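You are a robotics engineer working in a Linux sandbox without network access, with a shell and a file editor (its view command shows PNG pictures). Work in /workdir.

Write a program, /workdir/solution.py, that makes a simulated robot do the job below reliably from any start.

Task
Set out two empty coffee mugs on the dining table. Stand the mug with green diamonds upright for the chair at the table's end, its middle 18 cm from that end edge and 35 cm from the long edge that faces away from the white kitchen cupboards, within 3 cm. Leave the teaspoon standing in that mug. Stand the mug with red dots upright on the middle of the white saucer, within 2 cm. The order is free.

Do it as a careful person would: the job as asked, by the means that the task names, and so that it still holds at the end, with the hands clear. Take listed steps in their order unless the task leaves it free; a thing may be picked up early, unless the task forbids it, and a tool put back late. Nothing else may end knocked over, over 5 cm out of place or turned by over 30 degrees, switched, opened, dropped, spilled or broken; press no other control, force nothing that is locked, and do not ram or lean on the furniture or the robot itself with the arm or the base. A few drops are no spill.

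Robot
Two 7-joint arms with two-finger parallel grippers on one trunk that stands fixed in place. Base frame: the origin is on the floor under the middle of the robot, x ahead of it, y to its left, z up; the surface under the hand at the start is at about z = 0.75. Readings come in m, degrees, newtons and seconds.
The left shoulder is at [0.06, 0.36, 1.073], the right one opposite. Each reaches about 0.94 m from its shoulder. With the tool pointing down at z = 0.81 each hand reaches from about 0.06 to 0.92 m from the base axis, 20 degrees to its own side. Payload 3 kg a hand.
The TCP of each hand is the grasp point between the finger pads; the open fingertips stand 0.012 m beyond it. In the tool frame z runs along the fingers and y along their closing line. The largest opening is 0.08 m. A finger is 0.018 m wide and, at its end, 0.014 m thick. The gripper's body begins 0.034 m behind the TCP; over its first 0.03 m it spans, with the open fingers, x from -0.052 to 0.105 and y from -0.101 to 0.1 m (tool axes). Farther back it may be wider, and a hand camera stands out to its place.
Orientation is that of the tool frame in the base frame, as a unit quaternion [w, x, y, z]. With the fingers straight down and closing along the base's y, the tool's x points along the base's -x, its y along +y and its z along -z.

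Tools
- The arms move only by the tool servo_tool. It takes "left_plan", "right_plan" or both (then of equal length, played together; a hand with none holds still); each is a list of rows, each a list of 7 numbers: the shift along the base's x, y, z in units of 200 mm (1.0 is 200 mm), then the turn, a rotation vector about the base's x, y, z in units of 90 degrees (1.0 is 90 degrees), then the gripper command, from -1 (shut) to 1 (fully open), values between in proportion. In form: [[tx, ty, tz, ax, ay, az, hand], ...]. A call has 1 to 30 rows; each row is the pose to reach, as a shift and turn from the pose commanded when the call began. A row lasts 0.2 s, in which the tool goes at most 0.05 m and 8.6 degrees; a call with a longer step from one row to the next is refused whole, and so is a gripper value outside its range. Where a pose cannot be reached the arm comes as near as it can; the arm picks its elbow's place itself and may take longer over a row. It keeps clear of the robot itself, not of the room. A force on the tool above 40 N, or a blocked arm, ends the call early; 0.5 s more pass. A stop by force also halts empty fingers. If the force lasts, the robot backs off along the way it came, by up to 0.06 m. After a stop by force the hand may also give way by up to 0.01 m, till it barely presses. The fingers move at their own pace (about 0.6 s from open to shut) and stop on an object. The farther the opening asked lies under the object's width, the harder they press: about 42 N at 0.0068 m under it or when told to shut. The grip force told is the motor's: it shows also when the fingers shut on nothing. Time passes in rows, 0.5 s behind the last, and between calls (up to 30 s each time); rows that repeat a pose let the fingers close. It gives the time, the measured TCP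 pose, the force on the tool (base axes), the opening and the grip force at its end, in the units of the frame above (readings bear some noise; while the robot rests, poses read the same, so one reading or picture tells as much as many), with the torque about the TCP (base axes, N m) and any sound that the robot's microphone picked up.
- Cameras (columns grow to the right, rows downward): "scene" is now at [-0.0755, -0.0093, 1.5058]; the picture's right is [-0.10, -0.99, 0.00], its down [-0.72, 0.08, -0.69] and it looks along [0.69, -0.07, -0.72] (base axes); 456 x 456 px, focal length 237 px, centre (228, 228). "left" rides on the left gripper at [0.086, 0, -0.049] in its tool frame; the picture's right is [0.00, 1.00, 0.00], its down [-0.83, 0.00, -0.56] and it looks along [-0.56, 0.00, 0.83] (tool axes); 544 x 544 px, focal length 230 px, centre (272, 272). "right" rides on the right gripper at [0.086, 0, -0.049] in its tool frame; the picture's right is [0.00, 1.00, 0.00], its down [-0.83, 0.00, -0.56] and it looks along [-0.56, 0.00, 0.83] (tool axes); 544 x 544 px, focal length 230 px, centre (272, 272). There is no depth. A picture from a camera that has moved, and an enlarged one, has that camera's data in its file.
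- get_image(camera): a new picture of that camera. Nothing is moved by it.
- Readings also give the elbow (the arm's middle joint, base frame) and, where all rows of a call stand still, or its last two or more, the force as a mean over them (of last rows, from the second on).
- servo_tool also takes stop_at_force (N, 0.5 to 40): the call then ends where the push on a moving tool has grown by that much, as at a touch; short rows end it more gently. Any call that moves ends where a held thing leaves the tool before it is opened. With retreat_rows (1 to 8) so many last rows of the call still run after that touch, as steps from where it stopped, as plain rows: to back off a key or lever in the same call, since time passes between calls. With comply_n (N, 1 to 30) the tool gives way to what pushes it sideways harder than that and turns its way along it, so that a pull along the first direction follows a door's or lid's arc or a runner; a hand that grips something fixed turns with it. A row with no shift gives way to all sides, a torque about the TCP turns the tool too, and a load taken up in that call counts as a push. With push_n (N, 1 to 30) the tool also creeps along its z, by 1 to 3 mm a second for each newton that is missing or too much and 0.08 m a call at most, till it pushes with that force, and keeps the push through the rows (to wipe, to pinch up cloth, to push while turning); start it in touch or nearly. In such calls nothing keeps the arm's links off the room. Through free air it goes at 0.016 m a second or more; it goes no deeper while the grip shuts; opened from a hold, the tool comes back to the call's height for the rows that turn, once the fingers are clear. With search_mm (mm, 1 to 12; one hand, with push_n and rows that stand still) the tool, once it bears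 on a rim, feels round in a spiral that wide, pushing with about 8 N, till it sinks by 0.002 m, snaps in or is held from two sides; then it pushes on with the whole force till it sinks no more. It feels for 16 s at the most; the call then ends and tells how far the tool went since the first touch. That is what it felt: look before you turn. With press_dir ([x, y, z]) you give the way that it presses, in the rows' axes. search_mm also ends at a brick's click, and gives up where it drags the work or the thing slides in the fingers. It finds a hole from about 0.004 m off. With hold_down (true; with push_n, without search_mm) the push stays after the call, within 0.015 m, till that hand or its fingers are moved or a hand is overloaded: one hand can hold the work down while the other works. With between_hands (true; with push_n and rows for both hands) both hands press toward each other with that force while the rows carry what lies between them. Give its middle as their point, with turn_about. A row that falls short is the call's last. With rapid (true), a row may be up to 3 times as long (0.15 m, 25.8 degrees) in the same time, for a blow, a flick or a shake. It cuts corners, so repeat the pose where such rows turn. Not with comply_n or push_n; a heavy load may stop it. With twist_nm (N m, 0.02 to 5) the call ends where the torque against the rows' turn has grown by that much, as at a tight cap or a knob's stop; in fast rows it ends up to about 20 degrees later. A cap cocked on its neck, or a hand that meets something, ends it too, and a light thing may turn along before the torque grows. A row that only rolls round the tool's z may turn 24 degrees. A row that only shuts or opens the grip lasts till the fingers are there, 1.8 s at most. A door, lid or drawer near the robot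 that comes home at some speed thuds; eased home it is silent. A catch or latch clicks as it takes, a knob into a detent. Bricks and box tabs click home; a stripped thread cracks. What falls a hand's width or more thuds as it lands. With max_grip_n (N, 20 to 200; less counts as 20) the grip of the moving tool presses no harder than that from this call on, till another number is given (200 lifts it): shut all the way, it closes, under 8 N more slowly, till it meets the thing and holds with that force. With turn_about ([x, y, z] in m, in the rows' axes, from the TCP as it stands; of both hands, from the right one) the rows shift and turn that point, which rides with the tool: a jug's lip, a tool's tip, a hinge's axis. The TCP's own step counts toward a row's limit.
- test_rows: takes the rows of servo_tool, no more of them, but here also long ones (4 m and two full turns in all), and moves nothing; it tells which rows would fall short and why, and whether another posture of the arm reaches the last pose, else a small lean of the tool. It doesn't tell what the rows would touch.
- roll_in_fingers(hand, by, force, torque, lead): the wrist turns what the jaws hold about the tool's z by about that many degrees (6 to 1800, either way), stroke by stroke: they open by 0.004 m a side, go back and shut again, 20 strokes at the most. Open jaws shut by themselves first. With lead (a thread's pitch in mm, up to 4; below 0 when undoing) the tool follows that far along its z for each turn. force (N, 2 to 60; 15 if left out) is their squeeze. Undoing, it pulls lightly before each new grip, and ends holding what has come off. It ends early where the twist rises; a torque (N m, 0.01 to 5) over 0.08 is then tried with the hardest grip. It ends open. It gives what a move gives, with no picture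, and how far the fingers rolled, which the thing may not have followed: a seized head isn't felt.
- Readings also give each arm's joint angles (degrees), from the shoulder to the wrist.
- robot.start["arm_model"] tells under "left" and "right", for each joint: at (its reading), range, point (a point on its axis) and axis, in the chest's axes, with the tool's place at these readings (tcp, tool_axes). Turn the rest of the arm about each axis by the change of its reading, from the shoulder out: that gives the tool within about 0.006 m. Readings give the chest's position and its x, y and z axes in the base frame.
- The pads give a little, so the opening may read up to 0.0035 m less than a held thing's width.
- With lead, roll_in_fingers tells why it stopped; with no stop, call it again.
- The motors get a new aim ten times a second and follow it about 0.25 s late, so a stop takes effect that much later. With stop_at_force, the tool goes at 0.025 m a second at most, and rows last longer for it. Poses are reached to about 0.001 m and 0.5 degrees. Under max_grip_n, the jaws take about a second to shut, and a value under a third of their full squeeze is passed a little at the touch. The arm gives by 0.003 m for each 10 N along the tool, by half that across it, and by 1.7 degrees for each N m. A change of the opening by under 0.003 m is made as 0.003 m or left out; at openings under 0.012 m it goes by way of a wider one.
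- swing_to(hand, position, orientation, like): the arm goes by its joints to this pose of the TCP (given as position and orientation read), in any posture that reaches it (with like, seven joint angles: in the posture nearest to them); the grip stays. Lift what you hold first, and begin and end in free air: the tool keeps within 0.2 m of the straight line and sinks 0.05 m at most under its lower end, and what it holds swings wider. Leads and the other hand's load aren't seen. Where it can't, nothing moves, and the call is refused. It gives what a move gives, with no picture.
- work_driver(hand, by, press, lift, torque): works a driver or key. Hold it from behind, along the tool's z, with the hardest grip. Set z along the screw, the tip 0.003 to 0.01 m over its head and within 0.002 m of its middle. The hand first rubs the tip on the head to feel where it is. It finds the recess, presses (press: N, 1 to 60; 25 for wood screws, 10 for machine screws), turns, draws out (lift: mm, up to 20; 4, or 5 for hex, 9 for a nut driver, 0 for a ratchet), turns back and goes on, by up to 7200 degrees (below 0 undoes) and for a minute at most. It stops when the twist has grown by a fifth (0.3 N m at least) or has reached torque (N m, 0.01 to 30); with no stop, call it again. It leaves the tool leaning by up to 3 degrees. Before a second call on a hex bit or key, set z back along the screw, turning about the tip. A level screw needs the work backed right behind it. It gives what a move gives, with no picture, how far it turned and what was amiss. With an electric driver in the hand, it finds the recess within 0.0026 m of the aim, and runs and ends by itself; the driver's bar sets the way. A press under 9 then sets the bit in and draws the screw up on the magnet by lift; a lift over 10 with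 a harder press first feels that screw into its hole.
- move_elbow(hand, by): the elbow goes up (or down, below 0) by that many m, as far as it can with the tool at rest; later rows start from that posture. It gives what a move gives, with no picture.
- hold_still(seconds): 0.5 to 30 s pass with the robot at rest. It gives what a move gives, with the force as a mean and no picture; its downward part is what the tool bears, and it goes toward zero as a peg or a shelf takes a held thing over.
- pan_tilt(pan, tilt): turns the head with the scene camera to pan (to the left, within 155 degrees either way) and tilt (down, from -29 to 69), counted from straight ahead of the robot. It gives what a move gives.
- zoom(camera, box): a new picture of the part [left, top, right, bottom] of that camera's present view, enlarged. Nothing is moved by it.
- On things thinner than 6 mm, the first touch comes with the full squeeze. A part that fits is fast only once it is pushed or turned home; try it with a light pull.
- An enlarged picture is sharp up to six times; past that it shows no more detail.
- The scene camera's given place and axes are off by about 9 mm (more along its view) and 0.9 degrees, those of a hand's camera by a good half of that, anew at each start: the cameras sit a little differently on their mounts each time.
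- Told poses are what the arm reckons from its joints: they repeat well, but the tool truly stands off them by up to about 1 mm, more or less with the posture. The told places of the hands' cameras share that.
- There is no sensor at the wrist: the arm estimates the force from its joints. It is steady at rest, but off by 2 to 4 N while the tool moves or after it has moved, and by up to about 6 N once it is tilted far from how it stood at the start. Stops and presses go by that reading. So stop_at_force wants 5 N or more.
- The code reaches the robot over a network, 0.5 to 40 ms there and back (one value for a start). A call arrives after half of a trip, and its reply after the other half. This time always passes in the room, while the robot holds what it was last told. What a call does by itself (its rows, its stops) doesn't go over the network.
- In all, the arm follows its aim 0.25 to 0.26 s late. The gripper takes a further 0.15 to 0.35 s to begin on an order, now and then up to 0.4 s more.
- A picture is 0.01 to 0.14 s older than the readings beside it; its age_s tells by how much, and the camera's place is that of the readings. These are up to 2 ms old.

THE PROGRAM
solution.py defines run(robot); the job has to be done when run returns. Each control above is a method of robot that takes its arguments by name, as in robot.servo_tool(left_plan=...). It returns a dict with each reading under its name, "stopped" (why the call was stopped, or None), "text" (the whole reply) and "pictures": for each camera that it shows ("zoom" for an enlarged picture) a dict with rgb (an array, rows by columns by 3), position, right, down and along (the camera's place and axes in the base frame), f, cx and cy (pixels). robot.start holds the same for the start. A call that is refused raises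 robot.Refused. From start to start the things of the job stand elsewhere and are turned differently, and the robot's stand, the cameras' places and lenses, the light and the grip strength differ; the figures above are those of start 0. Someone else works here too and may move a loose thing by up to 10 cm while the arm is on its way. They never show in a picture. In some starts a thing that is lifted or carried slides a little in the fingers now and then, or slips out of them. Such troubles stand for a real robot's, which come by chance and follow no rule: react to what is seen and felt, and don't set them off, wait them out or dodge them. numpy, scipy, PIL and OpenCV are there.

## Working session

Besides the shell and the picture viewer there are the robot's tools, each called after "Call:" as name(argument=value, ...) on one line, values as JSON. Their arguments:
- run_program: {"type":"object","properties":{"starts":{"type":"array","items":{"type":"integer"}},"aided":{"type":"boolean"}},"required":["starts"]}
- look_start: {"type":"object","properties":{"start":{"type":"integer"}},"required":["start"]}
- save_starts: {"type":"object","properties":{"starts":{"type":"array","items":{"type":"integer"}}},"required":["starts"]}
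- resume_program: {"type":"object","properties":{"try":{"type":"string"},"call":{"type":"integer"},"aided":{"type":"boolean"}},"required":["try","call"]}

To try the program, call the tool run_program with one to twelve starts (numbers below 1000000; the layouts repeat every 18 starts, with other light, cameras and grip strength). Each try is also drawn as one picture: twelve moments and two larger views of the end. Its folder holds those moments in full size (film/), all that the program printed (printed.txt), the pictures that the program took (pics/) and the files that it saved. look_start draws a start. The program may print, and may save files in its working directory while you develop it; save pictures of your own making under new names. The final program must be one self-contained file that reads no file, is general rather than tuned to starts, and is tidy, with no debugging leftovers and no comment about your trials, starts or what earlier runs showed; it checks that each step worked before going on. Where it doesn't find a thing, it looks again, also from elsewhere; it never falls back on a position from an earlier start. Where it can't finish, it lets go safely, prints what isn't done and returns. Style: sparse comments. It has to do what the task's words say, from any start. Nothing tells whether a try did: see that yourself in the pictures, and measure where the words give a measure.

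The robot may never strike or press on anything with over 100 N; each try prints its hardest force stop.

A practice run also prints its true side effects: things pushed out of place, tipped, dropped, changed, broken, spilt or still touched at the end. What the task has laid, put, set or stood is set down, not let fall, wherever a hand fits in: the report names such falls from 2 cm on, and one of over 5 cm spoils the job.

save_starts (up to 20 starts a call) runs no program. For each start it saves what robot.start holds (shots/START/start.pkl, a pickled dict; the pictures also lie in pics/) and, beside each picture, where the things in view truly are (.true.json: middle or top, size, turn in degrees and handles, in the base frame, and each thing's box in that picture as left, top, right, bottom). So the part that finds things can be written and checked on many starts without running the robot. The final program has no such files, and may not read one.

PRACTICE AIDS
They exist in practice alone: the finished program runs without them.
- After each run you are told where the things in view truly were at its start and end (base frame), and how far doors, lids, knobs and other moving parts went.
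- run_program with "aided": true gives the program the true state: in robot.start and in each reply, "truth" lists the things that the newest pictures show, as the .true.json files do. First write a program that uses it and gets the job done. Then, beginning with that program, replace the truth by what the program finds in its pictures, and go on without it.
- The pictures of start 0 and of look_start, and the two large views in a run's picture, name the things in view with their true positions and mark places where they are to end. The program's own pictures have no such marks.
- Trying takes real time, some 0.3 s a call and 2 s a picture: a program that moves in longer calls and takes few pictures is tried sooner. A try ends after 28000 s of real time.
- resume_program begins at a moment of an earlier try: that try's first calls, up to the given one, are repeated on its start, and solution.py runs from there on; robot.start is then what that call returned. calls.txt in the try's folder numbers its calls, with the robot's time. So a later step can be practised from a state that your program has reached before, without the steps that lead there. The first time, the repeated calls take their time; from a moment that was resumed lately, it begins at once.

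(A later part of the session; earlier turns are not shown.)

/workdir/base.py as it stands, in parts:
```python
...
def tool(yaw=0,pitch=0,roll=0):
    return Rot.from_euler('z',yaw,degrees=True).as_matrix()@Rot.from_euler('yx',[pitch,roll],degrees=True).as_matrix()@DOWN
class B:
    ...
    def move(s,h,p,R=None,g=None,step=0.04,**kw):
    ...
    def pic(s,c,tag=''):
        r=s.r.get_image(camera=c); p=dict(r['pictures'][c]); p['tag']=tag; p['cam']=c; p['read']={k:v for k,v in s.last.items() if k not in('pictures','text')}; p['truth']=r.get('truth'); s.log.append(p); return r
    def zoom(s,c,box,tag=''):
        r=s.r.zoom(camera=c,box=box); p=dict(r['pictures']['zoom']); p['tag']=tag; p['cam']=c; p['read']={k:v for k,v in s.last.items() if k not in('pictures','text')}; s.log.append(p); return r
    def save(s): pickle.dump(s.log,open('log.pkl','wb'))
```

View /tmp/m.png

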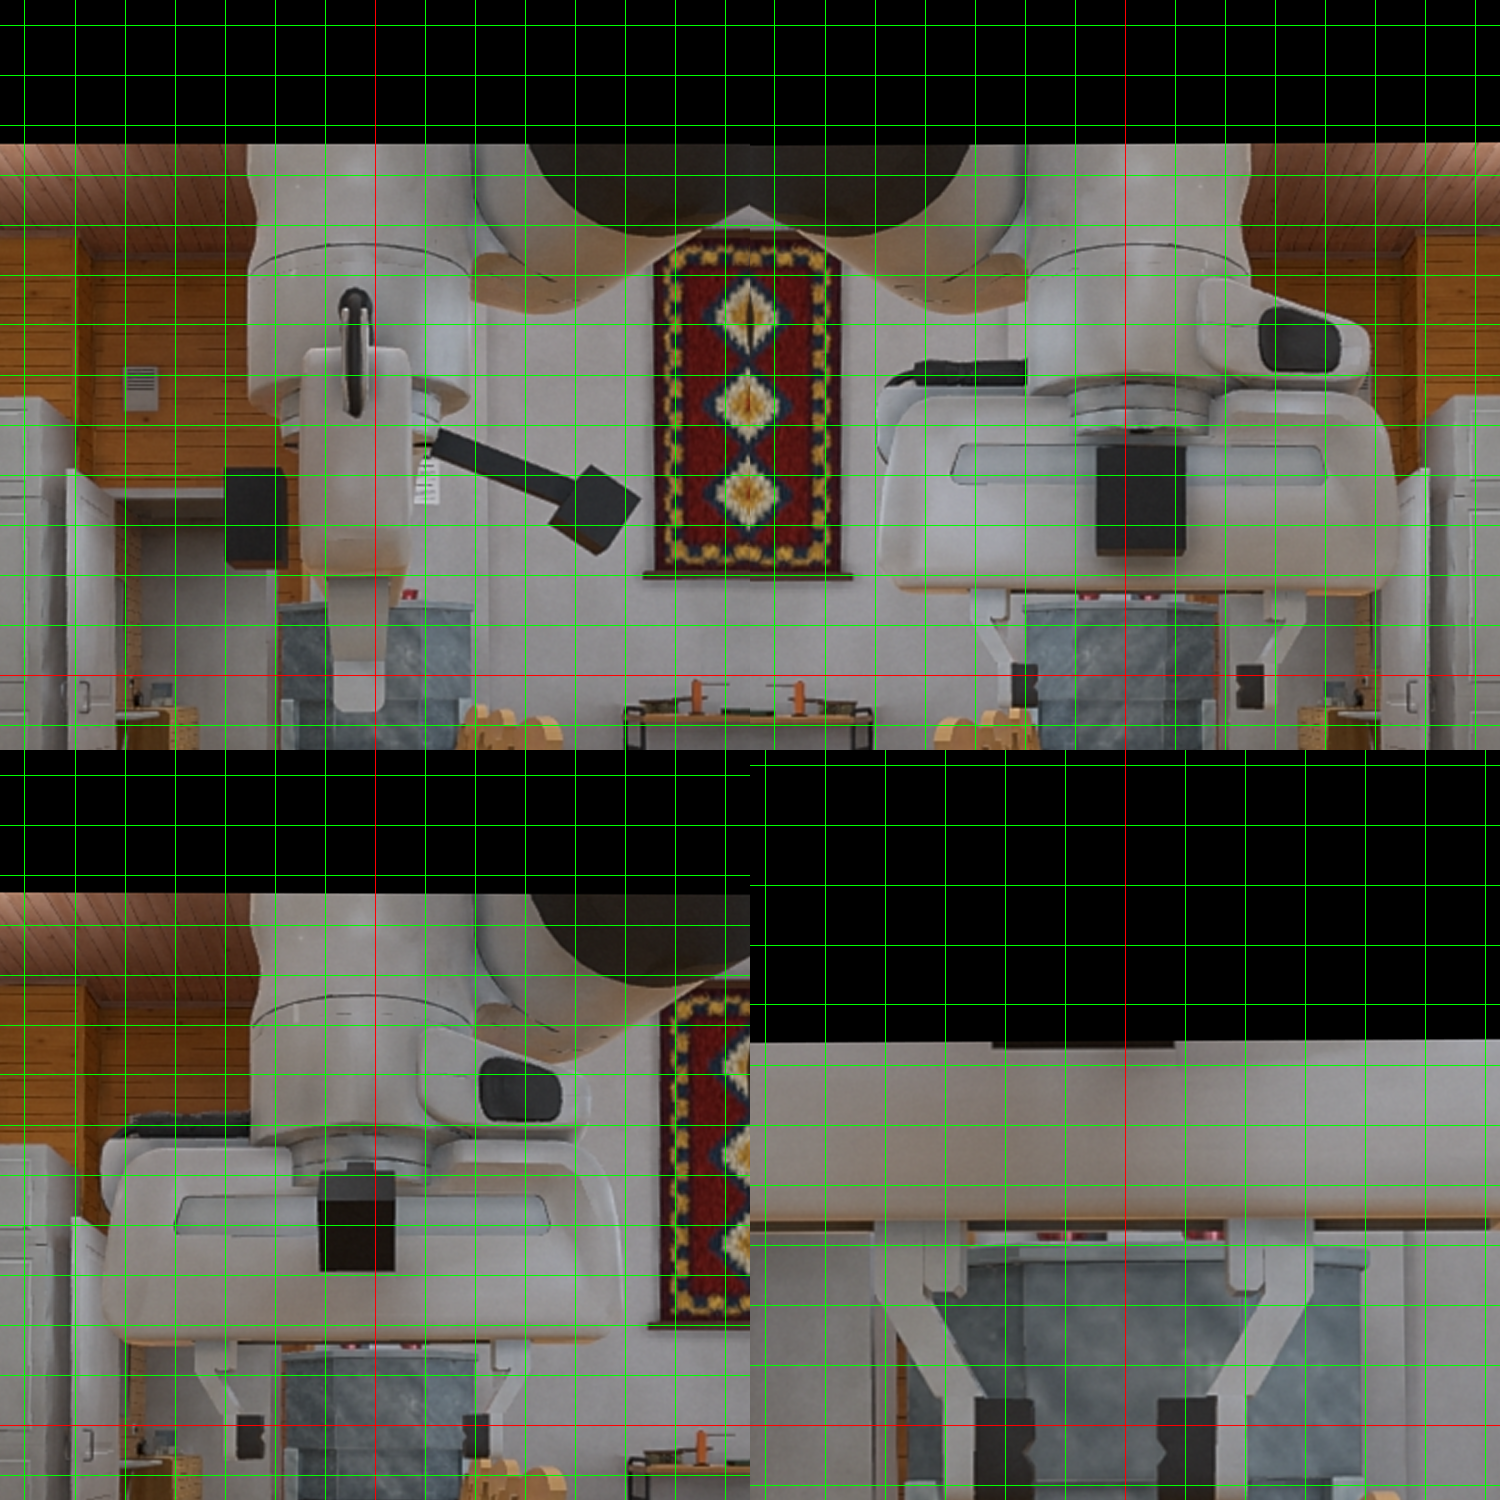

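```bash
cd /workdir; cat base.py > solution.py; cat >> solution.py <<'E'
def run(robot):
    b=B(robot)
    T={t['name']:t for t in robot.start['truth']}
    b.move('right',[0.50,-0.33,1.12],tool(0,15)); b.move('left',[0.50,0.30,1.12],tool(0,15))
    b.pic('right','s'); b.pic('left','s')
    b.move('right',[0.68,-0.12,1.08],tool(0,25)); b.move('left',[0.68,0.22,1.08],tool(0,25))
    b.pic('right','s'); b.pic('left','s')
    b.move('right',[0.68,-0.30,1.05],tool(50,5)); b.move('left',[0.66,0.38,1.05],tool(-50,5))
    b.pic('right','s'); b.pic('left','s')
    b.move('left',[0.50,0.40,1.1],tool(0,0))
    for name,h,yaw in (('diamond mug','right',0),('dotted mug','left',0)):
        t=T[name]; a=np.radians(t['yaw']); c=np.array(t['centre'][:2])-0.016*np.array([np.cos(a),np.sin(a)])
        b.move(h,[c[0],c[1]-0.037,1.02],tool(yaw,0)); b.move(h,[c[0],c[1]-0.037,0.92],tool(yaw,0)); b.pic(h,name)
        b.move(h,[c[0],c[1]-0.037,1.02],tool(yaw,0))
        b.move(h,[0.5,0.4 if h=='left' else -0.4,1.08],tool(0,0))
    c=T['teaspoon']['centre']
    b.move('right',[c[0]-0.08,c[1],1.0],tool(0,0)); b.move('right',[c[0]-0.08,c[1],0.92],tool(0,0)); b.pic('right','spoon')
    b.move('right',[c[0]-0.08,c[1],1.0],tool(0,0)); b.move('right',[0.5,-0.4,1.08],tool(0,0))
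    robot.pan_tilt(pan=0,tilt=48); b.pic('scene','s'); b.zoom('scene',[128,128,328,328],'s')
    b.log[0]['T0']=T; b.log[0]['T1']=robot.hold_still(seconds=0.5)['truth']
    b.save()
E
```

```text
(no output)
```

Call:
run_program(starts=[0,1,2,3,4,5,6,7,8], aided=true)

```text
start 0: the program ran to its end; ended at 41 s after 32 calls; force stops 0; side effects: none; picture: runs/005_start0/film.png
truly, at the start (base frame, m): diamond mug middle [0.584, -0.192, 0.794], turned 0.0 degrees; east half dining table top top [0.96, 0.35, 0.75], turned -90.0 degrees; teaspoon middle [0.753, -0.03, 0.757], turned -77.0 degrees; dotted mug middle [0.67, 0.207, 0.794], turned 90.0 degrees; saucer middle [0.579, 0.038, 0.761], turned -63.0 degrees; kitchen scale tare button middle [0.814, 0.145, 0.769], slid to -0.0 (shut 0.0, open 0.002); drinking glass middle [0.85, 0.02, 0.795], turned -90.0 degrees
truly, at the end (base frame, m): diamond mug middle [0.584, -0.192, 0.794], turned 0.0 degrees; east half dining table top top [0.96, 0.35, 0.75], turned -90.0 degrees; teaspoon middle [0.753, -0.03, 0.757], turned -77.0 degrees; dotted mug middle [0.67, 0.207, 0.794], turned 90.0 degrees; saucer middle [0.579, 0.038, 0.761], turned -63.0 degrees; drinking glass middle [0.75, 0.5, 0.795], turned -90.0 degrees
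truly, parts that move: kitchen scale tare button slides from 0 (shut) to 2 (open) mm: -0 at the start, -0 to -0 on the way, -0 at the end; soda maker head slides from 0 (shut) to 52 (open) mm: 0.2 at the start, 0.2 to 0.2 on the way, 0.2 at the end

start 1: the program ran to its end; ended at 43 s after 32 calls; force stops 0; side effects: none; picture: runs/005_start1/film.png
truly, at the start (base frame, m): diamond mug middle [0.461, -0.18, 0.794], turned 0.0 degrees; east half dining table top top [0.96, 0.25, 0.75], turned -90.0 degrees; teaspoon middle [0.683, -0.079, 0.757], turned -35.0 degrees; dotted mug middle [0.708, 0.046, 0.794], turned 90.0 degrees; saucer middle [0.508, -0.003, 0.761], turned -123.0 degrees; kitchen scale tare button middle [0.814, 0.045, 0.769], slid to -0.0 (shut 0.0, open 0.002); drinking glass middle [0.75, 0.4, 0.795], turned -90.0 degrees; kitchen scale middle [0.9, 0.1, 0.759], turned -90.0 degrees; drinking glass middle [0.85, -0.08, 0.795], turned -90.0 degrees; spruce mug middle [0.902, 0.366, 0.794], turned -120.0 degrees
truly, at the end (base frame, m): diamond mug middle [0.461, -0.18, 0.794], turned 0.0 degrees; east half dining table top top [0.96, 0.25, 0.75], turned -90.0 degrees; teaspoon middle [0.683, -0.079, 0.757], turned -35.0 degrees; dotted mug middle [0.708, 0.046, 0.794], turned 90.0 degrees; saucer middle [0.508, -0.003, 0.761], turned -123.0 degrees; candle lighter gas slider middle [0.729, 0.569, 0.842], slid to 0.0 (shut 0.0, open 0.012); drinking glass middle [0.75, 0.4, 0.795], turned -90.0 degrees; candle lighter middle [0.767, 0.524, 0.817], turned -70.0 degrees
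truly, parts that move: kitchen scale tare button slides from 0 (shut) to 2 (open) mm: -0 at the start, -0 to -0 on the way, -0 at the end; soda maker head slides from 0 (shut) to 52 (open) mm: 0.2 at the start, 0.2 to 0.2 on the way, 0.2 at the end; candle lighter gas slider slides from 0 (shut) to 12 (open) mm: 0 at the start, 0 to 0 on the way, 0 at the end; candle lighter igniter slides from 0 (shut) to 3 (open) mm: -0 at the start, -0 to -0 on the way, -0 at the end

start 2: the program ran to its end; ended at 39 s after 32 calls; force stops 0; side effects: none; picture: runs/005_start2/film.png
truly, at the start (base frame, m): diamond mug middle [0.525, -0.129, 0.794], turned 0.0 degrees; east half dining table top top [0.96, 0.35, 0.75], turned -90.0 degrees; teaspoon middle [0.67, 0.029, 0.757], turned -46.0 degrees; dotted mug middle [0.687, 0.243, 0.794], turned 90.0 degrees; saucer middle [0.478, 0.092, 0.761], turned 41.0 degrees; kitchen scale tare button middle [0.814, 0.145, 0.769], slid to -0.0 (shut 0.0, open 0.002); drinking glass middle [0.75, 0.5, 0.795], turned -90.0 degrees
truly, at the end (base frame, m): diamond mug middle [0.525, -0.129, 0.794], turned 0.0 degrees; east half dining table top top [0.96, 0.35, 0.75], turned -90.0 degrees; teaspoon middle [0.67, 0.029, 0.757], turned -46.0 degrees; dotted mug middle [0.687, 0.243, 0.794], turned 90.0 degrees; saucer middle [0.478, 0.092, 0.761], turned 41.0 degrees; drinking glass middle [0.75, 0.5, 0.795], turned -90.0 degrees
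truly, parts that move: kitchen scale tare button slides from 0 (shut) to 2 (open) mm: -0 at the start, -0 to -0 on the way, -0 at the end; soda maker head slides from 0 (shut) to 52 (open) mm: 0.2 at the start, 0.2 to 0.2 on the way, 0.2 at the end

start 3: the program ran to its end; ended at 37 s after 32 calls; force stops 0; side effects: none; picture: runs/005_start3/film.png
truly, at the start (base frame, m): diamond mug middle [0.663, -0.161, 0.794], turned 0.0 degrees; east half dining table top top [0.96, 0.3, 0.75], turned -90.0 degrees; teaspoon middle [0.77, -0.077, 0.757], turned 80.0 degrees; dotted mug middle [0.703, 0.086, 0.794], turned 90.0 degrees; saucer middle [0.483, 0.064, 0.761], turned 140.0 degrees
truly, at the end (base frame, m): diamond mug middle [0.663, -0.161, 0.794], turned 0.0 degrees; east half dining table top top [0.96, 0.3, 0.75], turned -90.0 degrees; teaspoon middle [0.77, -0.077, 0.757], turned 80.0 degrees; dotted mug middle [0.703, 0.086, 0.794], turned 90.0 degrees; saucer middle [0.483, 0.064, 0.761], turned 140.0 degrees; drinking glass middle [0.75, 0.45, 0.795], turned -90.0 degrees; candle lighter middle [0.767, 0.574, 0.817], turned -70.0 degrees
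truly, parts that move: soda maker head slides from 0 (shut) to 52 (open) mm: 0.2 at the start, 0.2 to 0.2 on the way, 0.2 at the end; kitchen scale tare button slides from 0 (shut) to 2 (open) mm: -0 at the start, -0 to -0 on the way, -0 at the end; candle lighter gas slider slides from 0 (shut) to 12 (open) mm: 0 at the start, 0 to 0 on the way, 0 at the end

start 4: the program ran to its end; ended at 42 s after 32 calls; force stops 0; side effects: none; picture: runs/005_start4/film.png
truly, at the start (base frame, m): diamond mug middle [0.544, -0.145, 0.794], turned 0.0 degrees; east half dining table top top [0.96, 0.3, 0.75], turned -90.0 degrees; teaspoon middle [0.745, -0.056, 0.757], turned 96.0 degrees; dotted mug middle [0.738, 0.131, 0.794], turned 90.0 degrees; saucer middle [0.535, 0.026, 0.761], turned 14.0 degrees; drinking glass middle [0.75, 0.45, 0.795], turned -90.0 degrees; kitchen scale tare button middle [0.814, 0.095, 0.769], slid to -0.0 (shut 0.0, open 0.002)
truly, at the end (base frame, m): diamond mug middle [0.544, -0.145, 0.794], turned 0.0 degrees; east half dining table top top [0.96, 0.3, 0.75], turned -90.0 degrees; teaspoon middle [0.745, -0.056, 0.757], turned 96.0 degrees; dotted mug middle [0.738, 0.131, 0.794], turned 90.0 degrees; saucer middle [0.535, 0.026, 0.761], turned 14.0 degrees; drinking glass middle [0.75, 0.45, 0.795], turned -90.0 degrees; candle lighter middle [0.767, 0.574, 0.817], turned -70.0 degrees
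truly, parts that move: kitchen scale tare button slides from 0 (shut) to 2 (open) mm: -0 at the start, -0 to -0 on the way, -0 at the end; soda maker head slides from 0 (shut) to 52 (open) mm: 0.2 at the start, 0.2 to 0.2 on the way, 0.2 at the end; candle lighter igniter slides from 0 (shut) to 3 (open) mm: -0 at the start, -0 to -0 on the way, -0 at the end; candle lighter gas slider slides from 0 (shut) to 12 (open) mm: 0 at the start, 0 to 0 on the way, 0 at the end

start 5: the program ran to its end; ended at 42 s after 32 calls; force stops 0; side effects: none; picture: runs/005_start5/film.png
truly, at the start (base frame, m): diamond mug middle [0.629, -0.252, 0.794], turned 0.0 degrees; east half dining table top top [0.91, 0.3, 0.75], turned -90.0 degrees; teaspoon middle [0.642, -0.051, 0.757], turned -76.0 degrees; dotted mug middle [0.688, 0.158, 0.794], turned 90.0 degrees; saucer middle [0.412, 0.058, 0.761], turned 179.0 degrees; kitchen scale tare button middle [0.764, 0.095, 0.769], slid to -0.0 (shut 0.0, open 0.002); kitchen scale middle [0.85, 0.15, 0.759], turned -90.0 degrees; drinking glass middle [0.8, -0.03, 0.795], turned -90.0 degrees; soda maker head middle [0.994, -0.059, 1.047], slid to 0.0002 (shut 0.0, open 0.052); drinking glass middle [0.7, 0.45, 0.795], turned -90.0 degrees
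truly, at the end (base frame, m): diamond mug middle [0.629, -0.252, 0.794], turned 0.0 degrees; east half dining table top top [0.91, 0.3, 0.75], turned -90.0 degrees; teaspoon middle [0.642, -0.051, 0.757], turned -76.0 degrees; dotted mug middle [0.688, 0.158, 0.794], turned 90.0 degrees; saucer middle [0.412, 0.058, 0.761], turned 179.0 degrees; drinking glass middle [0.7, 0.45, 0.795], turned -90.0 degrees; candle lighter middle [0.717, 0.574, 0.817], turned -70.0 degrees
truly, parts that move: kitchen scale tare button slides from 0 (shut) to 2 (open) mm: -0 at the start, -0 to -0 on the way, -0 at the end; soda maker head slides from 0 (shut) to 52 (open) mm: 0.2 at the start, 0.2 to 0.2 on the way, 0.2 at the end; candle lighter igniter slides from 0 (shut) to 3 (open) mm: -0 at the start, -0 to -0 on the way, -0 at the end; soda maker gas button slides from 0 (shut) to 8 (open) mm: -0 at the start, -0 to -0 on the way, -0 at the end; candle lighter gas slider slides from 0 (shut) to 12 (open) mm: 0 at the start, 0 to 0 on the way, 0 at the end

start 6: the program ran to its end; ended at 40 s after 32 calls; force stops 0; side effects: none; picture: runs/005_start6/film.png
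truly, at the start (base frame, m): diamond mug middle [0.61, -0.125, 0.794], turned 0.0 degrees; east half dining table top top [0.91, 0.35, 0.75], turned -90.0 degrees; teaspoon middle [0.668, 0.104, 0.757], turned -66.0 degrees; dotted mug middle [0.673, 0.263, 0.794], turned 90.0 degrees; saucer middle [0.501, 0.264, 0.761], turned 31.0 degrees; drinking glass middle [0.8, 0.02, 0.795], turned -90.0 degrees
truly, at the end (base frame, m): diamond mug middle [0.61, -0.125, 0.794], turned 0.0 degrees; east half dining table top top [0.91, 0.35, 0.75], turned -90.0 degrees; teaspoon middle [0.668, 0.104, 0.757], turned -66.0 degrees; dotted mug middle [0.673, 0.263, 0.794], turned 90.0 degrees; saucer middle [0.501, 0.264, 0.761], turned 31.0 degrees; drinking glass middle [0.7, 0.5, 0.795], turned -90.0 degrees; candle lighter middle [0.717, 0.624, 0.817], turned -70.0 degrees
truly, parts that move: soda maker head slides from 0 (shut) to 52 (open) mm: 0.2 at the start, 0.2 to 0.2 on the way, 0.2 at the end; kitchen scale tare button slides from 0 (shut) to 2 (open) mm: -0 at the start, -0 to -0 on the way, -0 at the end; soda maker gas button slides from 0 (shut) to 8 (open) mm: -0 at the start, -0 to -0 on the way, -0 at the end

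start 7: the program ran to its end; ended at 39 s after 32 calls; force stops 0; side effects: none; picture: runs/005_start7/film.png
truly, at the start (base frame, m): diamond mug middle [0.5, -0.09, 0.794], turned 0.0 degrees; east half dining table top top [1.01, 0.35, 0.75], turned -90.0 degrees; teaspoon middle [0.742, 0.056, 0.757], turned -91.0 degrees; dotted mug middle [0.763, 0.243, 0.794], turned 90.0 degrees; saucer middle [0.584, 0.142, 0.761], turned -55.0 degrees
truly, at the end (base frame, m): diamond mug middle [0.5, -0.09, 0.794], turned 0.0 degrees; east half dining table top top [1.01, 0.35, 0.75], turned -90.0 degrees; teaspoon middle [0.742, 0.056, 0.757], turned -91.0 degrees; dotted mug middle [0.763, 0.243, 0.794], turned 90.0 degrees; saucer middle [0.584, 0.142, 0.761], turned -55.0 degrees; drinking glass middle [0.8, 0.5, 0.795], turned -90.0 degrees
truly, parts that move: soda maker head slides from 0 (shut) to 52 (open) mm: 0.2 at the start, 0.2 to 0.2 on the way, 0.2 at the end; kitchen scale tare button slides from 0 (shut) to 2 (open) mm: -0 at the start, -0 to -0 on the way, -0 at the end

start 8: the program ran to its end; ended at 41 s after 32 calls; force stops 0; side effects: none; picture: runs/005_start8/film.png
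truly, at the start (base frame, m): diamond mug middle [0.52, -0.05, 0.794], turned 0.0 degrees; east half dining table top top [0.91, 0.3, 0.75], turned -90.0 degrees; teaspoon middle [0.619, -0.059, 0.757], turned 82.0 degrees; dotted mug middle [0.681, 0.094, 0.794], turned 90.0 degrees; saucer middle [0.488, 0.125, 0.761], turned 19.0 degrees; drinking glass middle [0.7, 0.45, 0.795], turned -90.0 degrees; kitchen scale tare button middle [0.764, 0.095, 0.769], slid to -0.0 (shut 0.0, open 0.002); candle lighter igniter middle [0.699, 0.622, 0.889], slid to -0.0 (shut 0.0, open 0.003); drinking glass middle [0.8, -0.03, 0.795], turned -90.0 degrees; kitchen scale middle [0.85, 0.15, 0.759], turned -90.0 degrees; spruce mug middle [0.852, 0.416, 0.794], turned -120.0 degrees; candle lighter gas slider middle [0.68, 0.619, 0.842], slid to 0.0 (shut 0.0, open 0.012)
truly, at the end (base frame, m): diamond mug middle [0.52, -0.05, 0.794], turned 0.0 degrees; east half dining table top top [0.91, 0.3, 0.75], turned -90.0 degrees; teaspoon middle [0.619, -0.059, 0.757], turned 82.0 degrees; dotted mug middle [0.681, 0.094, 0.794], turned 90.0 degrees; saucer middle [0.488, 0.125, 0.761], turned 19.0 degrees; drinking glass middle [0.7, 0.45, 0.795], turned -90.0 degrees; candle lighter middle [0.717, 0.574, 0.817], turned -70.0 degrees
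truly, parts that move: kitchen scale tare button slides from 0 (shut) to 2 (open) mm: -0 at the start, -0 to -0 on the way, -0 at the end; candle lighter igniter slides from 0 (shut) to 3 (open) mm: -0 at the start, -0 to -0 on the way, -0 at the end; candle lighter gas slider slides from 0 (shut) to 12 (open) mm: 0 at the start, 0 to 0 on the way, 0 at the end; soda maker head slides from 0 (shut) to 52 (open) mm: 0.2 at the start, 0.2 to 0.2 on the way, 0.2 at the end; soda maker gas button slides from 0 (shut) to 8 (open) mm: -0 at the start, -0 to -0 on the way, -0 at the end
```

Call:
run_program(starts=[9,10,11,12,13,14,15,16,17], aided=true)

```text
start 9: the program ran to its end; ended at 40 s after 32 calls; force stops 0; side effects: none; picture: runs/006_start9/film.png
truly, at the start (base frame, m): diamond mug middle [0.695, -0.079, 0.794], turned 0.0 degrees; east half dining table top top [1.01, 0.35, 0.75], turned -90.0 degrees; teaspoon middle [0.819, 0.002, 0.757], turned 77.0 degrees; dotted mug middle [0.754, 0.323, 0.794], turned 90.0 degrees; saucer middle [0.622, 0.091, 0.761], turned -28.0 degrees
truly, at the end (base frame, m): diamond mug middle [0.695, -0.079, 0.794], turned 0.0 degrees; east half dining table top top [1.01, 0.35, 0.75], turned -90.0 degrees; teaspoon middle [0.819, 0.002, 0.757], turned 77.0 degrees; dotted mug middle [0.754, 0.323, 0.794], turned 90.0 degrees; saucer middle [0.622, 0.091, 0.761], turned -28.0 degrees; drinking glass middle [0.8, 0.5, 0.795], turned -90.0 degrees
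truly, parts that move: soda maker head slides from 0 (shut) to 52 (open) mm: 0.2 at the start, 0.2 to 0.2 on the way, 0.2 at the end; kitchen scale tare button slides from 0 (shut) to 2 (open) mm: -0 at the start, -0 to -0 on the way, -0 at the end

start 10: the program ran to its end; ended at 39 s after 32 calls; force stops 0; side effects: none; picture: runs/006_start10/film.png
truly, at the start (base frame, m): diamond mug middle [0.627, -0.265, 0.794], turned 0.0 degrees; east half dining table top top [1.01, 0.25, 0.75], turned -90.0 degrees; teaspoon middle [0.78, -0.08, 0.757], turned -90.0 degrees; dotted mug middle [0.731, 0.145, 0.794], turned 90.0 degrees; saucer middle [0.52, 0.034, 0.761], turned 159.0 degrees; drinking glass middle [0.8, 0.4, 0.795], turned -90.0 degrees; kitchen scale tare button middle [0.864, 0.045, 0.769], slid to -0.0 (shut 0.0, open 0.002); candle lighter igniter middle [0.799, 0.572, 0.889], slid to -0.0 (shut 0.0, open 0.003)
truly, at the end (base frame, m): diamond mug middle [0.627, -0.265, 0.794], turned 0.0 degrees; east half dining table top top [1.01, 0.25, 0.75], turned -90.0 degrees; teaspoon middle [0.78, -0.08, 0.757], turned -90.0 degrees; dotted mug middle [0.731, 0.145, 0.794], turned 90.0 degrees; saucer middle [0.52, 0.034, 0.761], turned 159.0 degrees; drinking glass middle [0.8, 0.4, 0.795], turned -90.0 degrees; candle lighter middle [0.817, 0.524, 0.817], turned -70.0 degrees
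truly, parts that move: kitchen scale tare button slides from 0 (shut) to 2 (open) mm: -0 at the start, -0 to -0 on the way, -0 at the end; candle lighter igniter slides from 0 (shut) to 3 (open) mm: -0 at the start, -0 to -0 on the way, -0 at the end; soda maker head slides from 0 (shut) to 52 (open) mm: 0.2 at the start, 0.2 to 0.2 on the way, 0.2 at the end; candle lighter gas slider slides from 0 (shut) to 12 (open) mm: 0 at the start, 0 to 0 on the way, 0 at the end

start 11: the program ran to its end; ended at 39 s after 32 calls; force stops 0; side effects: none; picture: runs/006_start11/film.png
truly, at the start (base frame, m): diamond mug middle [0.592, -0.181, 0.794], turned 0.0 degrees; east half dining table top top [0.96, 0.3, 0.75], turned -90.0 degrees; teaspoon middle [0.696, -0.113, 0.757], turned 180.0 degrees; dotted mug middle [0.675, 0.032, 0.794], turned 90.0 degrees; saucer middle [0.524, 0.012, 0.761], turned 96.0 degrees
truly, at the end (base frame, m): diamond mug middle [0.592, -0.181, 0.794], turned 0.0 degrees; east half dining table top top [0.96, 0.3, 0.75], turned -90.0 degrees; teaspoon middle [0.696, -0.113, 0.757], turned 180.0 degrees; dotted mug middle [0.675, 0.032, 0.794], turned 90.0 degrees; saucer middle [0.524, 0.012, 0.761], turned 96.0 degrees; drinking glass middle [0.75, 0.45, 0.795], turned -90.0 degrees; candle lighter middle [0.767, 0.574, 0.817], turned -70.0 degrees
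truly, parts that move: soda maker head slides from 0 (shut) to 52 (open) mm: 0.2 at the start, 0.2 to 0.2 on the way, 0.2 at the end; kitchen scale tare button slides from 0 (shut) to 2 (open) mm: -0 at the start, -0 to -0 on the way, -0 at the end; candle lighter gas slider slides from 0 (shut) to 12 (open) mm: 0 at the start, 0 to 0 on the way, 0 at the end

start 12: the program ran to its end; ended at 38 s after 32 calls; force stops 0; side effects: none; picture: runs/006_start12/film.png
truly, at the start (base frame, m): diamond mug middle [0.512, -0.206, 0.794], turned 0.0 degrees; east half dining table top top [1.01, 0.3, 0.75], turned -90.0 degrees; teaspoon middle [0.79, 0.002, 0.757], turned 99.0 degrees; dotted mug middle [0.723, 0.155, 0.794], turned 90.0 degrees; saucer middle [0.521, 0.23, 0.761], turned 119.0 degrees; drinking glass middle [0.8, 0.45, 0.795], turned -90.0 degrees
truly, at the end (base frame, m): diamond mug middle [0.512, -0.206, 0.794], turned 0.0 degrees; east half dining table top top [1.01, 0.3, 0.75], turned -90.0 degrees; teaspoon middle [0.79, 0.002, 0.757], turned 99.0 degrees; dotted mug middle [0.723, 0.155, 0.794], turned 90.0 degrees; saucer middle [0.521, 0.23, 0.761], turned 119.0 degrees; drinking glass middle [0.8, 0.45, 0.795], turned -90.0 degrees
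truly, parts that move: soda maker head slides from 0 (shut) to 52 (open) mm: 0.2 at the start, 0.2 to 0.2 on the way, 0.2 at the end; kitchen scale tare button slides from 0 (shut) to 2 (open) mm: -0 at the start, -0 to -0 on the way, -0 at the end; candle lighter gas slider slides from 0 (shut) to 12 (open) mm: 0 at the start, 0 to 0 on the way, 0 at the end

start 13: the program ran to its end; ended at 36 s after 32 calls; force stops 0; side effects: none; picture: runs/006_start13/film.png
truly, at the start (base frame, m): diamond mug middle [0.574, -0.126, 0.794], turned 0.0 degrees; east half dining table top top [0.91, 0.35, 0.75], turned -90.0 degrees; teaspoon middle [0.7, 0.103, 0.757], turned 87.0 degrees; dotted mug middle [0.631, 0.262, 0.794], turned 90.0 degrees; saucer middle [0.481, 0.064, 0.761], turned -170.0 degrees; kitchen scale tare button middle [0.764, 0.145, 0.769], slid to -0.0 (shut 0.0, open 0.002); kitchen scale middle [0.85, 0.2, 0.759], turned -90.0 degrees; drinking glass middle [0.7, 0.5, 0.795], turned -90.0 degrees; drinking glass middle [0.8, 0.02, 0.795], turned -90.0 degrees
truly, at the end (base frame, m): diamond mug middle [0.574, -0.126, 0.794], turned 0.0 degrees; east half dining table top top [0.91, 0.35, 0.75], turned -90.0 degrees; teaspoon middle [0.7, 0.103, 0.757], turned 87.0 degrees; dotted mug middle [0.631, 0.262, 0.794], turned 90.0 degrees; saucer middle [0.481, 0.064, 0.761], turned -170.0 degrees; drinking glass middle [0.7, 0.5, 0.795], turned -90.0 degrees; candle lighter middle [0.717, 0.624, 0.817], turned -70.0 degrees
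truly, parts that move: kitchen scale tare button slides from 0 (shut) to 2 (open) mm: -0 at the start, -0 to -0 on the way, -0 at the end; soda maker head slides from 0 (shut) to 52 (open) mm: 0.2 at the start, 0.2 to 0.2 on the way, 0.2 at the end

start 14: the program ran to its end; ended at 41 s after 32 calls; force stops 0; side effects: none; picture: runs/006_start14/film.png
truly, at the start (base frame, m): diamond mug middle [0.682, -0.16, 0.794], turned 0.0 degrees; east half dining table top top [0.96, 0.3, 0.75], turned -90.0 degrees; teaspoon middle [0.701, 0.088, 0.757], turned -135.0 degrees; dotted mug middle [0.72, 0.277, 0.794], turned 90.0 degrees; saucer middle [0.48, -0.103, 0.761], turned 95.0 degrees; kitchen scale tare button middle [0.814, 0.095, 0.769], slid to -0.0 (shut 0.0, open 0.002); drinking glass middle [0.85, -0.03, 0.795], turned -90.0 degrees; kitchen scale middle [0.9, 0.15, 0.759], turned -90.0 degrees; soda maker head middle [1.044, -0.06, 1.047], slid to 0.0002 (shut 0.0, open 0.052); drinking glass middle [0.75, 0.45, 0.795], turned -90.0 degrees
truly, at the end (base frame, m): diamond mug middle [0.682, -0.16, 0.794], turned 0.0 degrees; east half dining table top top [0.96, 0.3, 0.75], turned -90.0 degrees; teaspoon middle [0.701, 0.088, 0.757], turned -135.0 degrees; dotted mug middle [0.72, 0.277, 0.794], turned 90.0 degrees; saucer middle [0.48, -0.103, 0.761], turned 95.0 degrees; drinking glass middle [0.75, 0.45, 0.795], turned -90.0 degrees; candle lighter middle [0.767, 0.574, 0.817], turned -70.0 degrees
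truly, parts that move: kitchen scale tare button slides from 0 (shut) to 2 (open) mm: -0 at the start, -0 to -0 on the way, -0 at the end; soda maker head slides from 0 (shut) to 52 (open) mm: 0.2 at the start, 0.2 to 0.2 on the way, 0.2 at the end; candle lighter gas slider slides from 0 (shut) to 12 (open) mm: 0 at the start, 0 to 0 on the way, 0 at the end

start 15: the program ran to its end; ended at 37 s after 32 calls; force stops 0; side effects: none; picture: runs/006_start15/film.png
truly, at the start (base frame, m): diamond mug middle [0.57, -0.145, 0.794], turned 0.0 degrees; east half dining table top top [1.01, 0.25, 0.75], turned -90.0 degrees; teaspoon middle [0.761, -0.115, 0.757], turned 171.0 degrees; dotted mug middle [0.748, 0.154, 0.794], turned 90.0 degrees; saucer middle [0.571, 0.059, 0.761], turned 17.0 degrees; kitchen scale tare button middle [0.864, 0.045, 0.769], slid to -0.0 (shut 0.0, open 0.002); drinking glass middle [0.8, 0.4, 0.795], turned -90.0 degrees; kitchen scale middle [0.95, 0.1, 0.759], turned -90.0 degrees; drinking glass middle [0.9, -0.08, 0.795], turned -90.0 degrees
truly, at the end (base frame, m): diamond mug middle [0.57, -0.145, 0.794], turned 0.0 degrees; east half dining table top top [1.01, 0.25, 0.75], turned -90.0 degrees; teaspoon middle [0.761, -0.115, 0.757], turned 171.0 degrees; dotted mug middle [0.748, 0.154, 0.794], turned 90.0 degrees; saucer middle [0.571, 0.059, 0.761], turned 17.0 degrees; drinking glass middle [0.8, 0.4, 0.795], turned -90.0 degrees; candle lighter middle [0.817, 0.524, 0.817], turned -70.0 degrees
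truly, parts that move: kitchen scale tare button slides from 0 (shut) to 2 (open) mm: -0 at the start, -0 to -0 on the way, -0 at the end; soda maker head slides from 0 (shut) to 52 (open) mm: 0.2 at the start, 0.2 to 0.2 on the way, 0.2 at the end; candle lighter igniter slides from 0 (shut) to 3 (open) mm: -0 at the start, -0 to -0 on the way, -0 at the end; candle lighter gas slider slides from 0 (shut) to 12 (open) mm: 0 at the start, 0 to 0 on the way, 0 at the end

start 16: the program ran to its end; ended at 35 s after 32 calls; force stops 0; side effects: none; picture: runs/006_start16/film.png
truly, at the start (base frame, m): diamond mug middle [0.623, -0.266, 0.794], turned 0.0 degrees; east half dining table top top [0.96, 0.25, 0.75], turned -90.0 degrees; teaspoon middle [0.718, -0.047, 0.757], turned 74.0 degrees; dotted mug middle [0.729, 0.11, 0.794], turned 90.0 degrees; saucer middle [0.502, 0.038, 0.761], turned 63.0 degrees; drinking glass middle [0.75, 0.4, 0.795], turned -90.0 degrees
truly, at the end (base frame, m): diamond mug middle [0.623, -0.266, 0.794], turned 0.0 degrees; east half dining table top top [0.96, 0.25, 0.75], turned -90.0 degrees; teaspoon middle [0.718, -0.047, 0.757], turned 74.0 degrees; dotted mug middle [0.729, 0.11, 0.794], turned 90.0 degrees; saucer middle [0.502, 0.038, 0.761], turned 63.0 degrees; drinking glass middle [0.75, 0.4, 0.795], turned -90.0 degrees; candle lighter middle [0.767, 0.524, 0.817], turned -70.0 degrees
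truly, parts that move: candle lighter igniter slides from 0 (shut) to 3 (open) mm: -0 at the start, -0 to -0 on the way, -0 at the end; soda maker head slides from 0 (shut) to 52 (open) mm: 0.2 at the start, 0.2 to 0.2 on the way, 0.2 at the end; kitchen scale tare button slides from 0 (shut) to 2 (open) mm: -0 at the start, -0 to -0 on the way, -0 at the end; candle lighter gas slider slides from 0 (shut) to 12 (open) mm: 0 at the start, 0 to 0 on the way, 0 at the end

start 17: the program ran to its end; ended at 40 s after 32 calls; force stops 0; side effects: none; picture: runs/006_start17/film.png
truly, at the start (base frame, m): diamond mug middle [0.606, -0.116, 0.794], turned 0.0 degrees; east half dining table top top [0.96, 0.3, 0.75], turned -90.0 degrees; teaspoon middle [0.686, 0.059, 0.757], turned 50.0 degrees; dotted mug middle [0.695, 0.255, 0.794], turned 90.0 degrees; saucer middle [0.528, 0.177, 0.761], turned -9.0 degrees
truly, at the end (base frame, m): diamond mug middle [0.606, -0.116, 0.794], turned 0.0 degrees; east half dining table top top [0.96, 0.3, 0.75], turned -90.0 degrees; teaspoon middle [0.686, 0.059, 0.757], turned 50.0 degrees; dotted mug middle [0.695, 0.255, 0.794], turned 90.0 degrees; saucer middle [0.528, 0.177, 0.761], turned -9.0 degrees; drinking glass middle [0.75, 0.45, 0.795], turned -90.0 degrees; candle lighter middle [0.767, 0.574, 0.817], turned -70.0 degrees
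truly, parts that move: soda maker head slides from 0 (shut) to 52 (open) mm: 0.2 at the start, 0.2 to 0.2 on the way, 0.2 at the end; kitchen scale tare button slides from 0 (shut) to 2 (open) mm: -0 at the start, -0 to -0 on the way, -0 at the end; candle lighter gas slider slides from 0 (shut) to 12 (open) mm: 0 at the start, 0 to 0 on the way, 0 at the end
```

```bash
cd /workdir; cat > data.py <<'E'
import pickle,glob,numpy as np,cv2
def load(s):
    f=glob.glob(f'/workdir/runs/00[56]_start{s}/log.pkl')[0]
    L=pickle.load(open(f,'rb')); T=L[0]['T0']
    top=np.array(T['east half dining table top']['top'][:2])
    G={'top':top}
    for n,k in(('diamond mug','diamond'),('dotted mug','dotted')):
        a=np.radians(T[n]['yaw']); G[k]=np.array(T[n]['centre'][:2])-0.016*np.array([np.cos(a),np.sin(a)]); G[k+'_yaw']=T[n]['yaw']
    G['saucer']=np.array(T['saucer']['centre'][:2]); G['spoon']=np.array(T['teaspoon']['centre'][:2]); G['spoon_yaw']=T['teaspoon']['yaw']
    G['glass']=top+[-0.11,-0.33]
    return L,G
def start(s): return pickle.load(open(f'/workdir/shots/{s}/start.pkl','rb'))
def tile(ims,cols,out,bgr=False):
    ims=[np.dstack([i]*3) if i.ndim==2 else i for i in ims]
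    h=max(i.shape[0] for i in ims); w=max(i.shape[1] for i in ims)
    W=np.zeros((h*((len(ims)+cols-1)//cols),w*cols,3),np.uint8)
    for k,i in enumerate(ims): W[h*(k//cols):h*(k//cols)+i.shape[0],w*(k%cols):w*(k%cols)+i.shape[1]]=np.clip(i,0,255)
    cv2.imwrite(out,W if bgr else W[...,::-1])
E
python3 -c "
from data import *
L,G=load(5); tile([p['rgb'] for p in L[:9]],3,'/tmp/m.png')"
```

```text
(no output)
```

View /tmp/m.png

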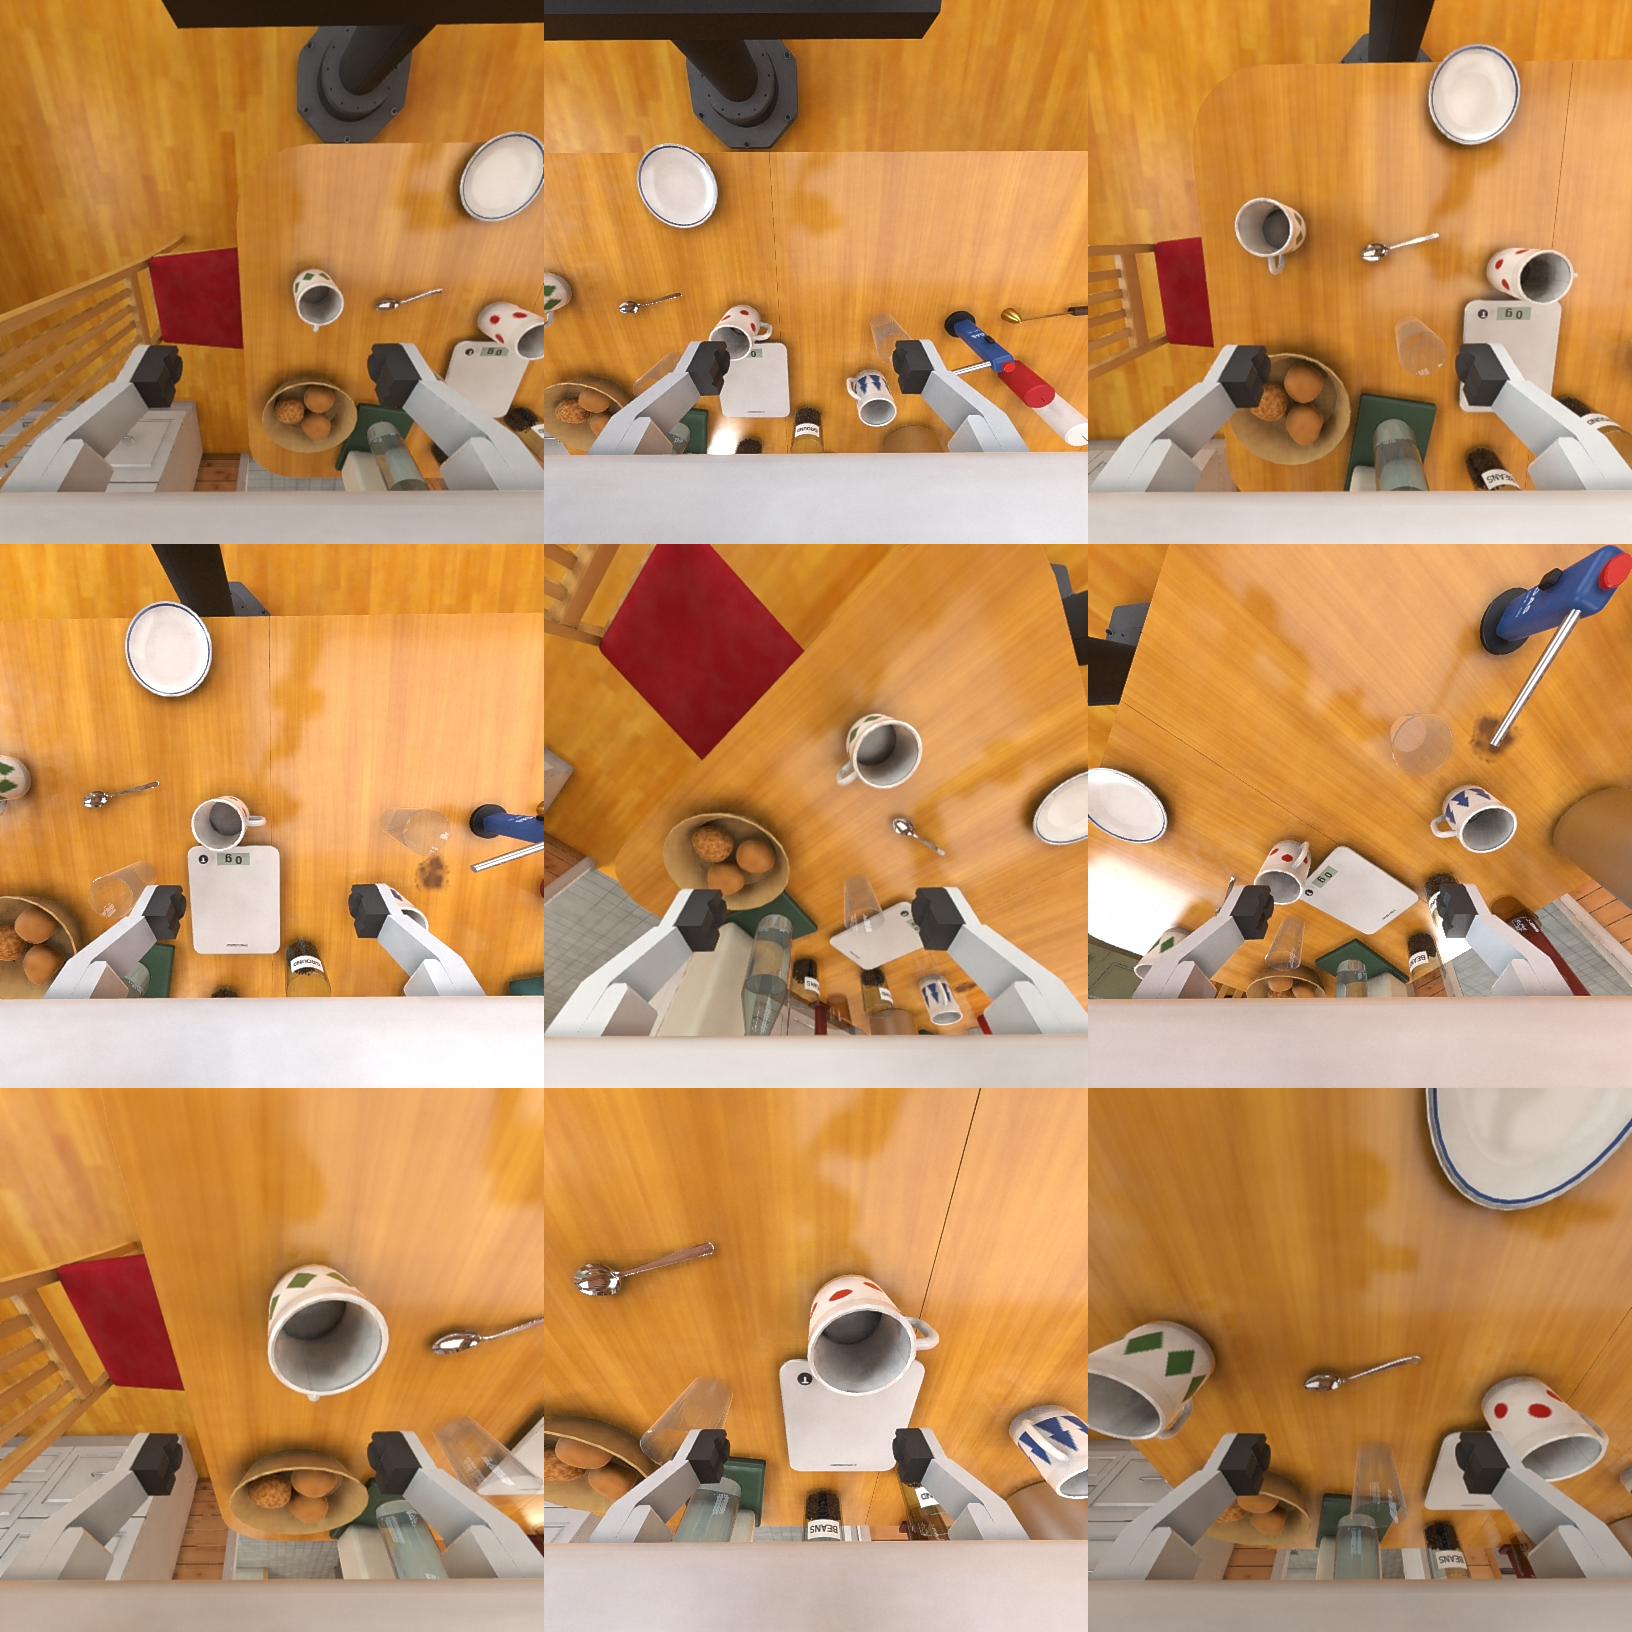

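```bash
cd /workdir; cat > /tmp/r.py <<'E'
import sys; sys.path.insert(0,'/workdir')
from data import *
def proj(p,X):
    d=X-p['position']; z=np.maximum(d@p['along'],1e-3)
    return np.stack([p['cx']+p['f']*(d@p['right'])/z,p['cy']+p['f']*(d@p['down'])/z],-1)
def rect(p,img,z=0.75,res=0.002):
    xs=np.arange(1.1,0.3,-res); ys=np.arange(0.5,-0.55,-res)
    X,Y=np.meshgrid(xs,ys,indexing='ij')
    q=proj(p,np.dstack([X,Y,X*0+z])).astype(np.float32)-0.5
    return cv2.remap(img,q[...,0],q[...,1],cv2.INTER_LINEAR)
L,G=load(int(sys.argv[1]))
o=[]
for k in (0,2,10):
    p=L[k]; im=p['rgb']; f=cv2.GaussianBlur(im.astype(np.float32),(0,0),0.8)+2
    a=rect(p,im)
    for x,y in [(G['top'][0]-0.56,None),(None,G['top'][1]-0.7)]:
        if x: r=int((1.1-x)/0.002); a[r,::8]=(0,0,255)
        else: c=int((0.5-y)/0.002); a[::8,c]=(0,0,255)
    o+= [a, rect(p,(f[...,2]/f[...,0]*255)), rect(p,((f[...,1]/f[...,0]-0.5)*600))]
tile(o,3,'/tmp/m.png')
E
python3 /tmp/r.py 9
```

```text
(no output)
```

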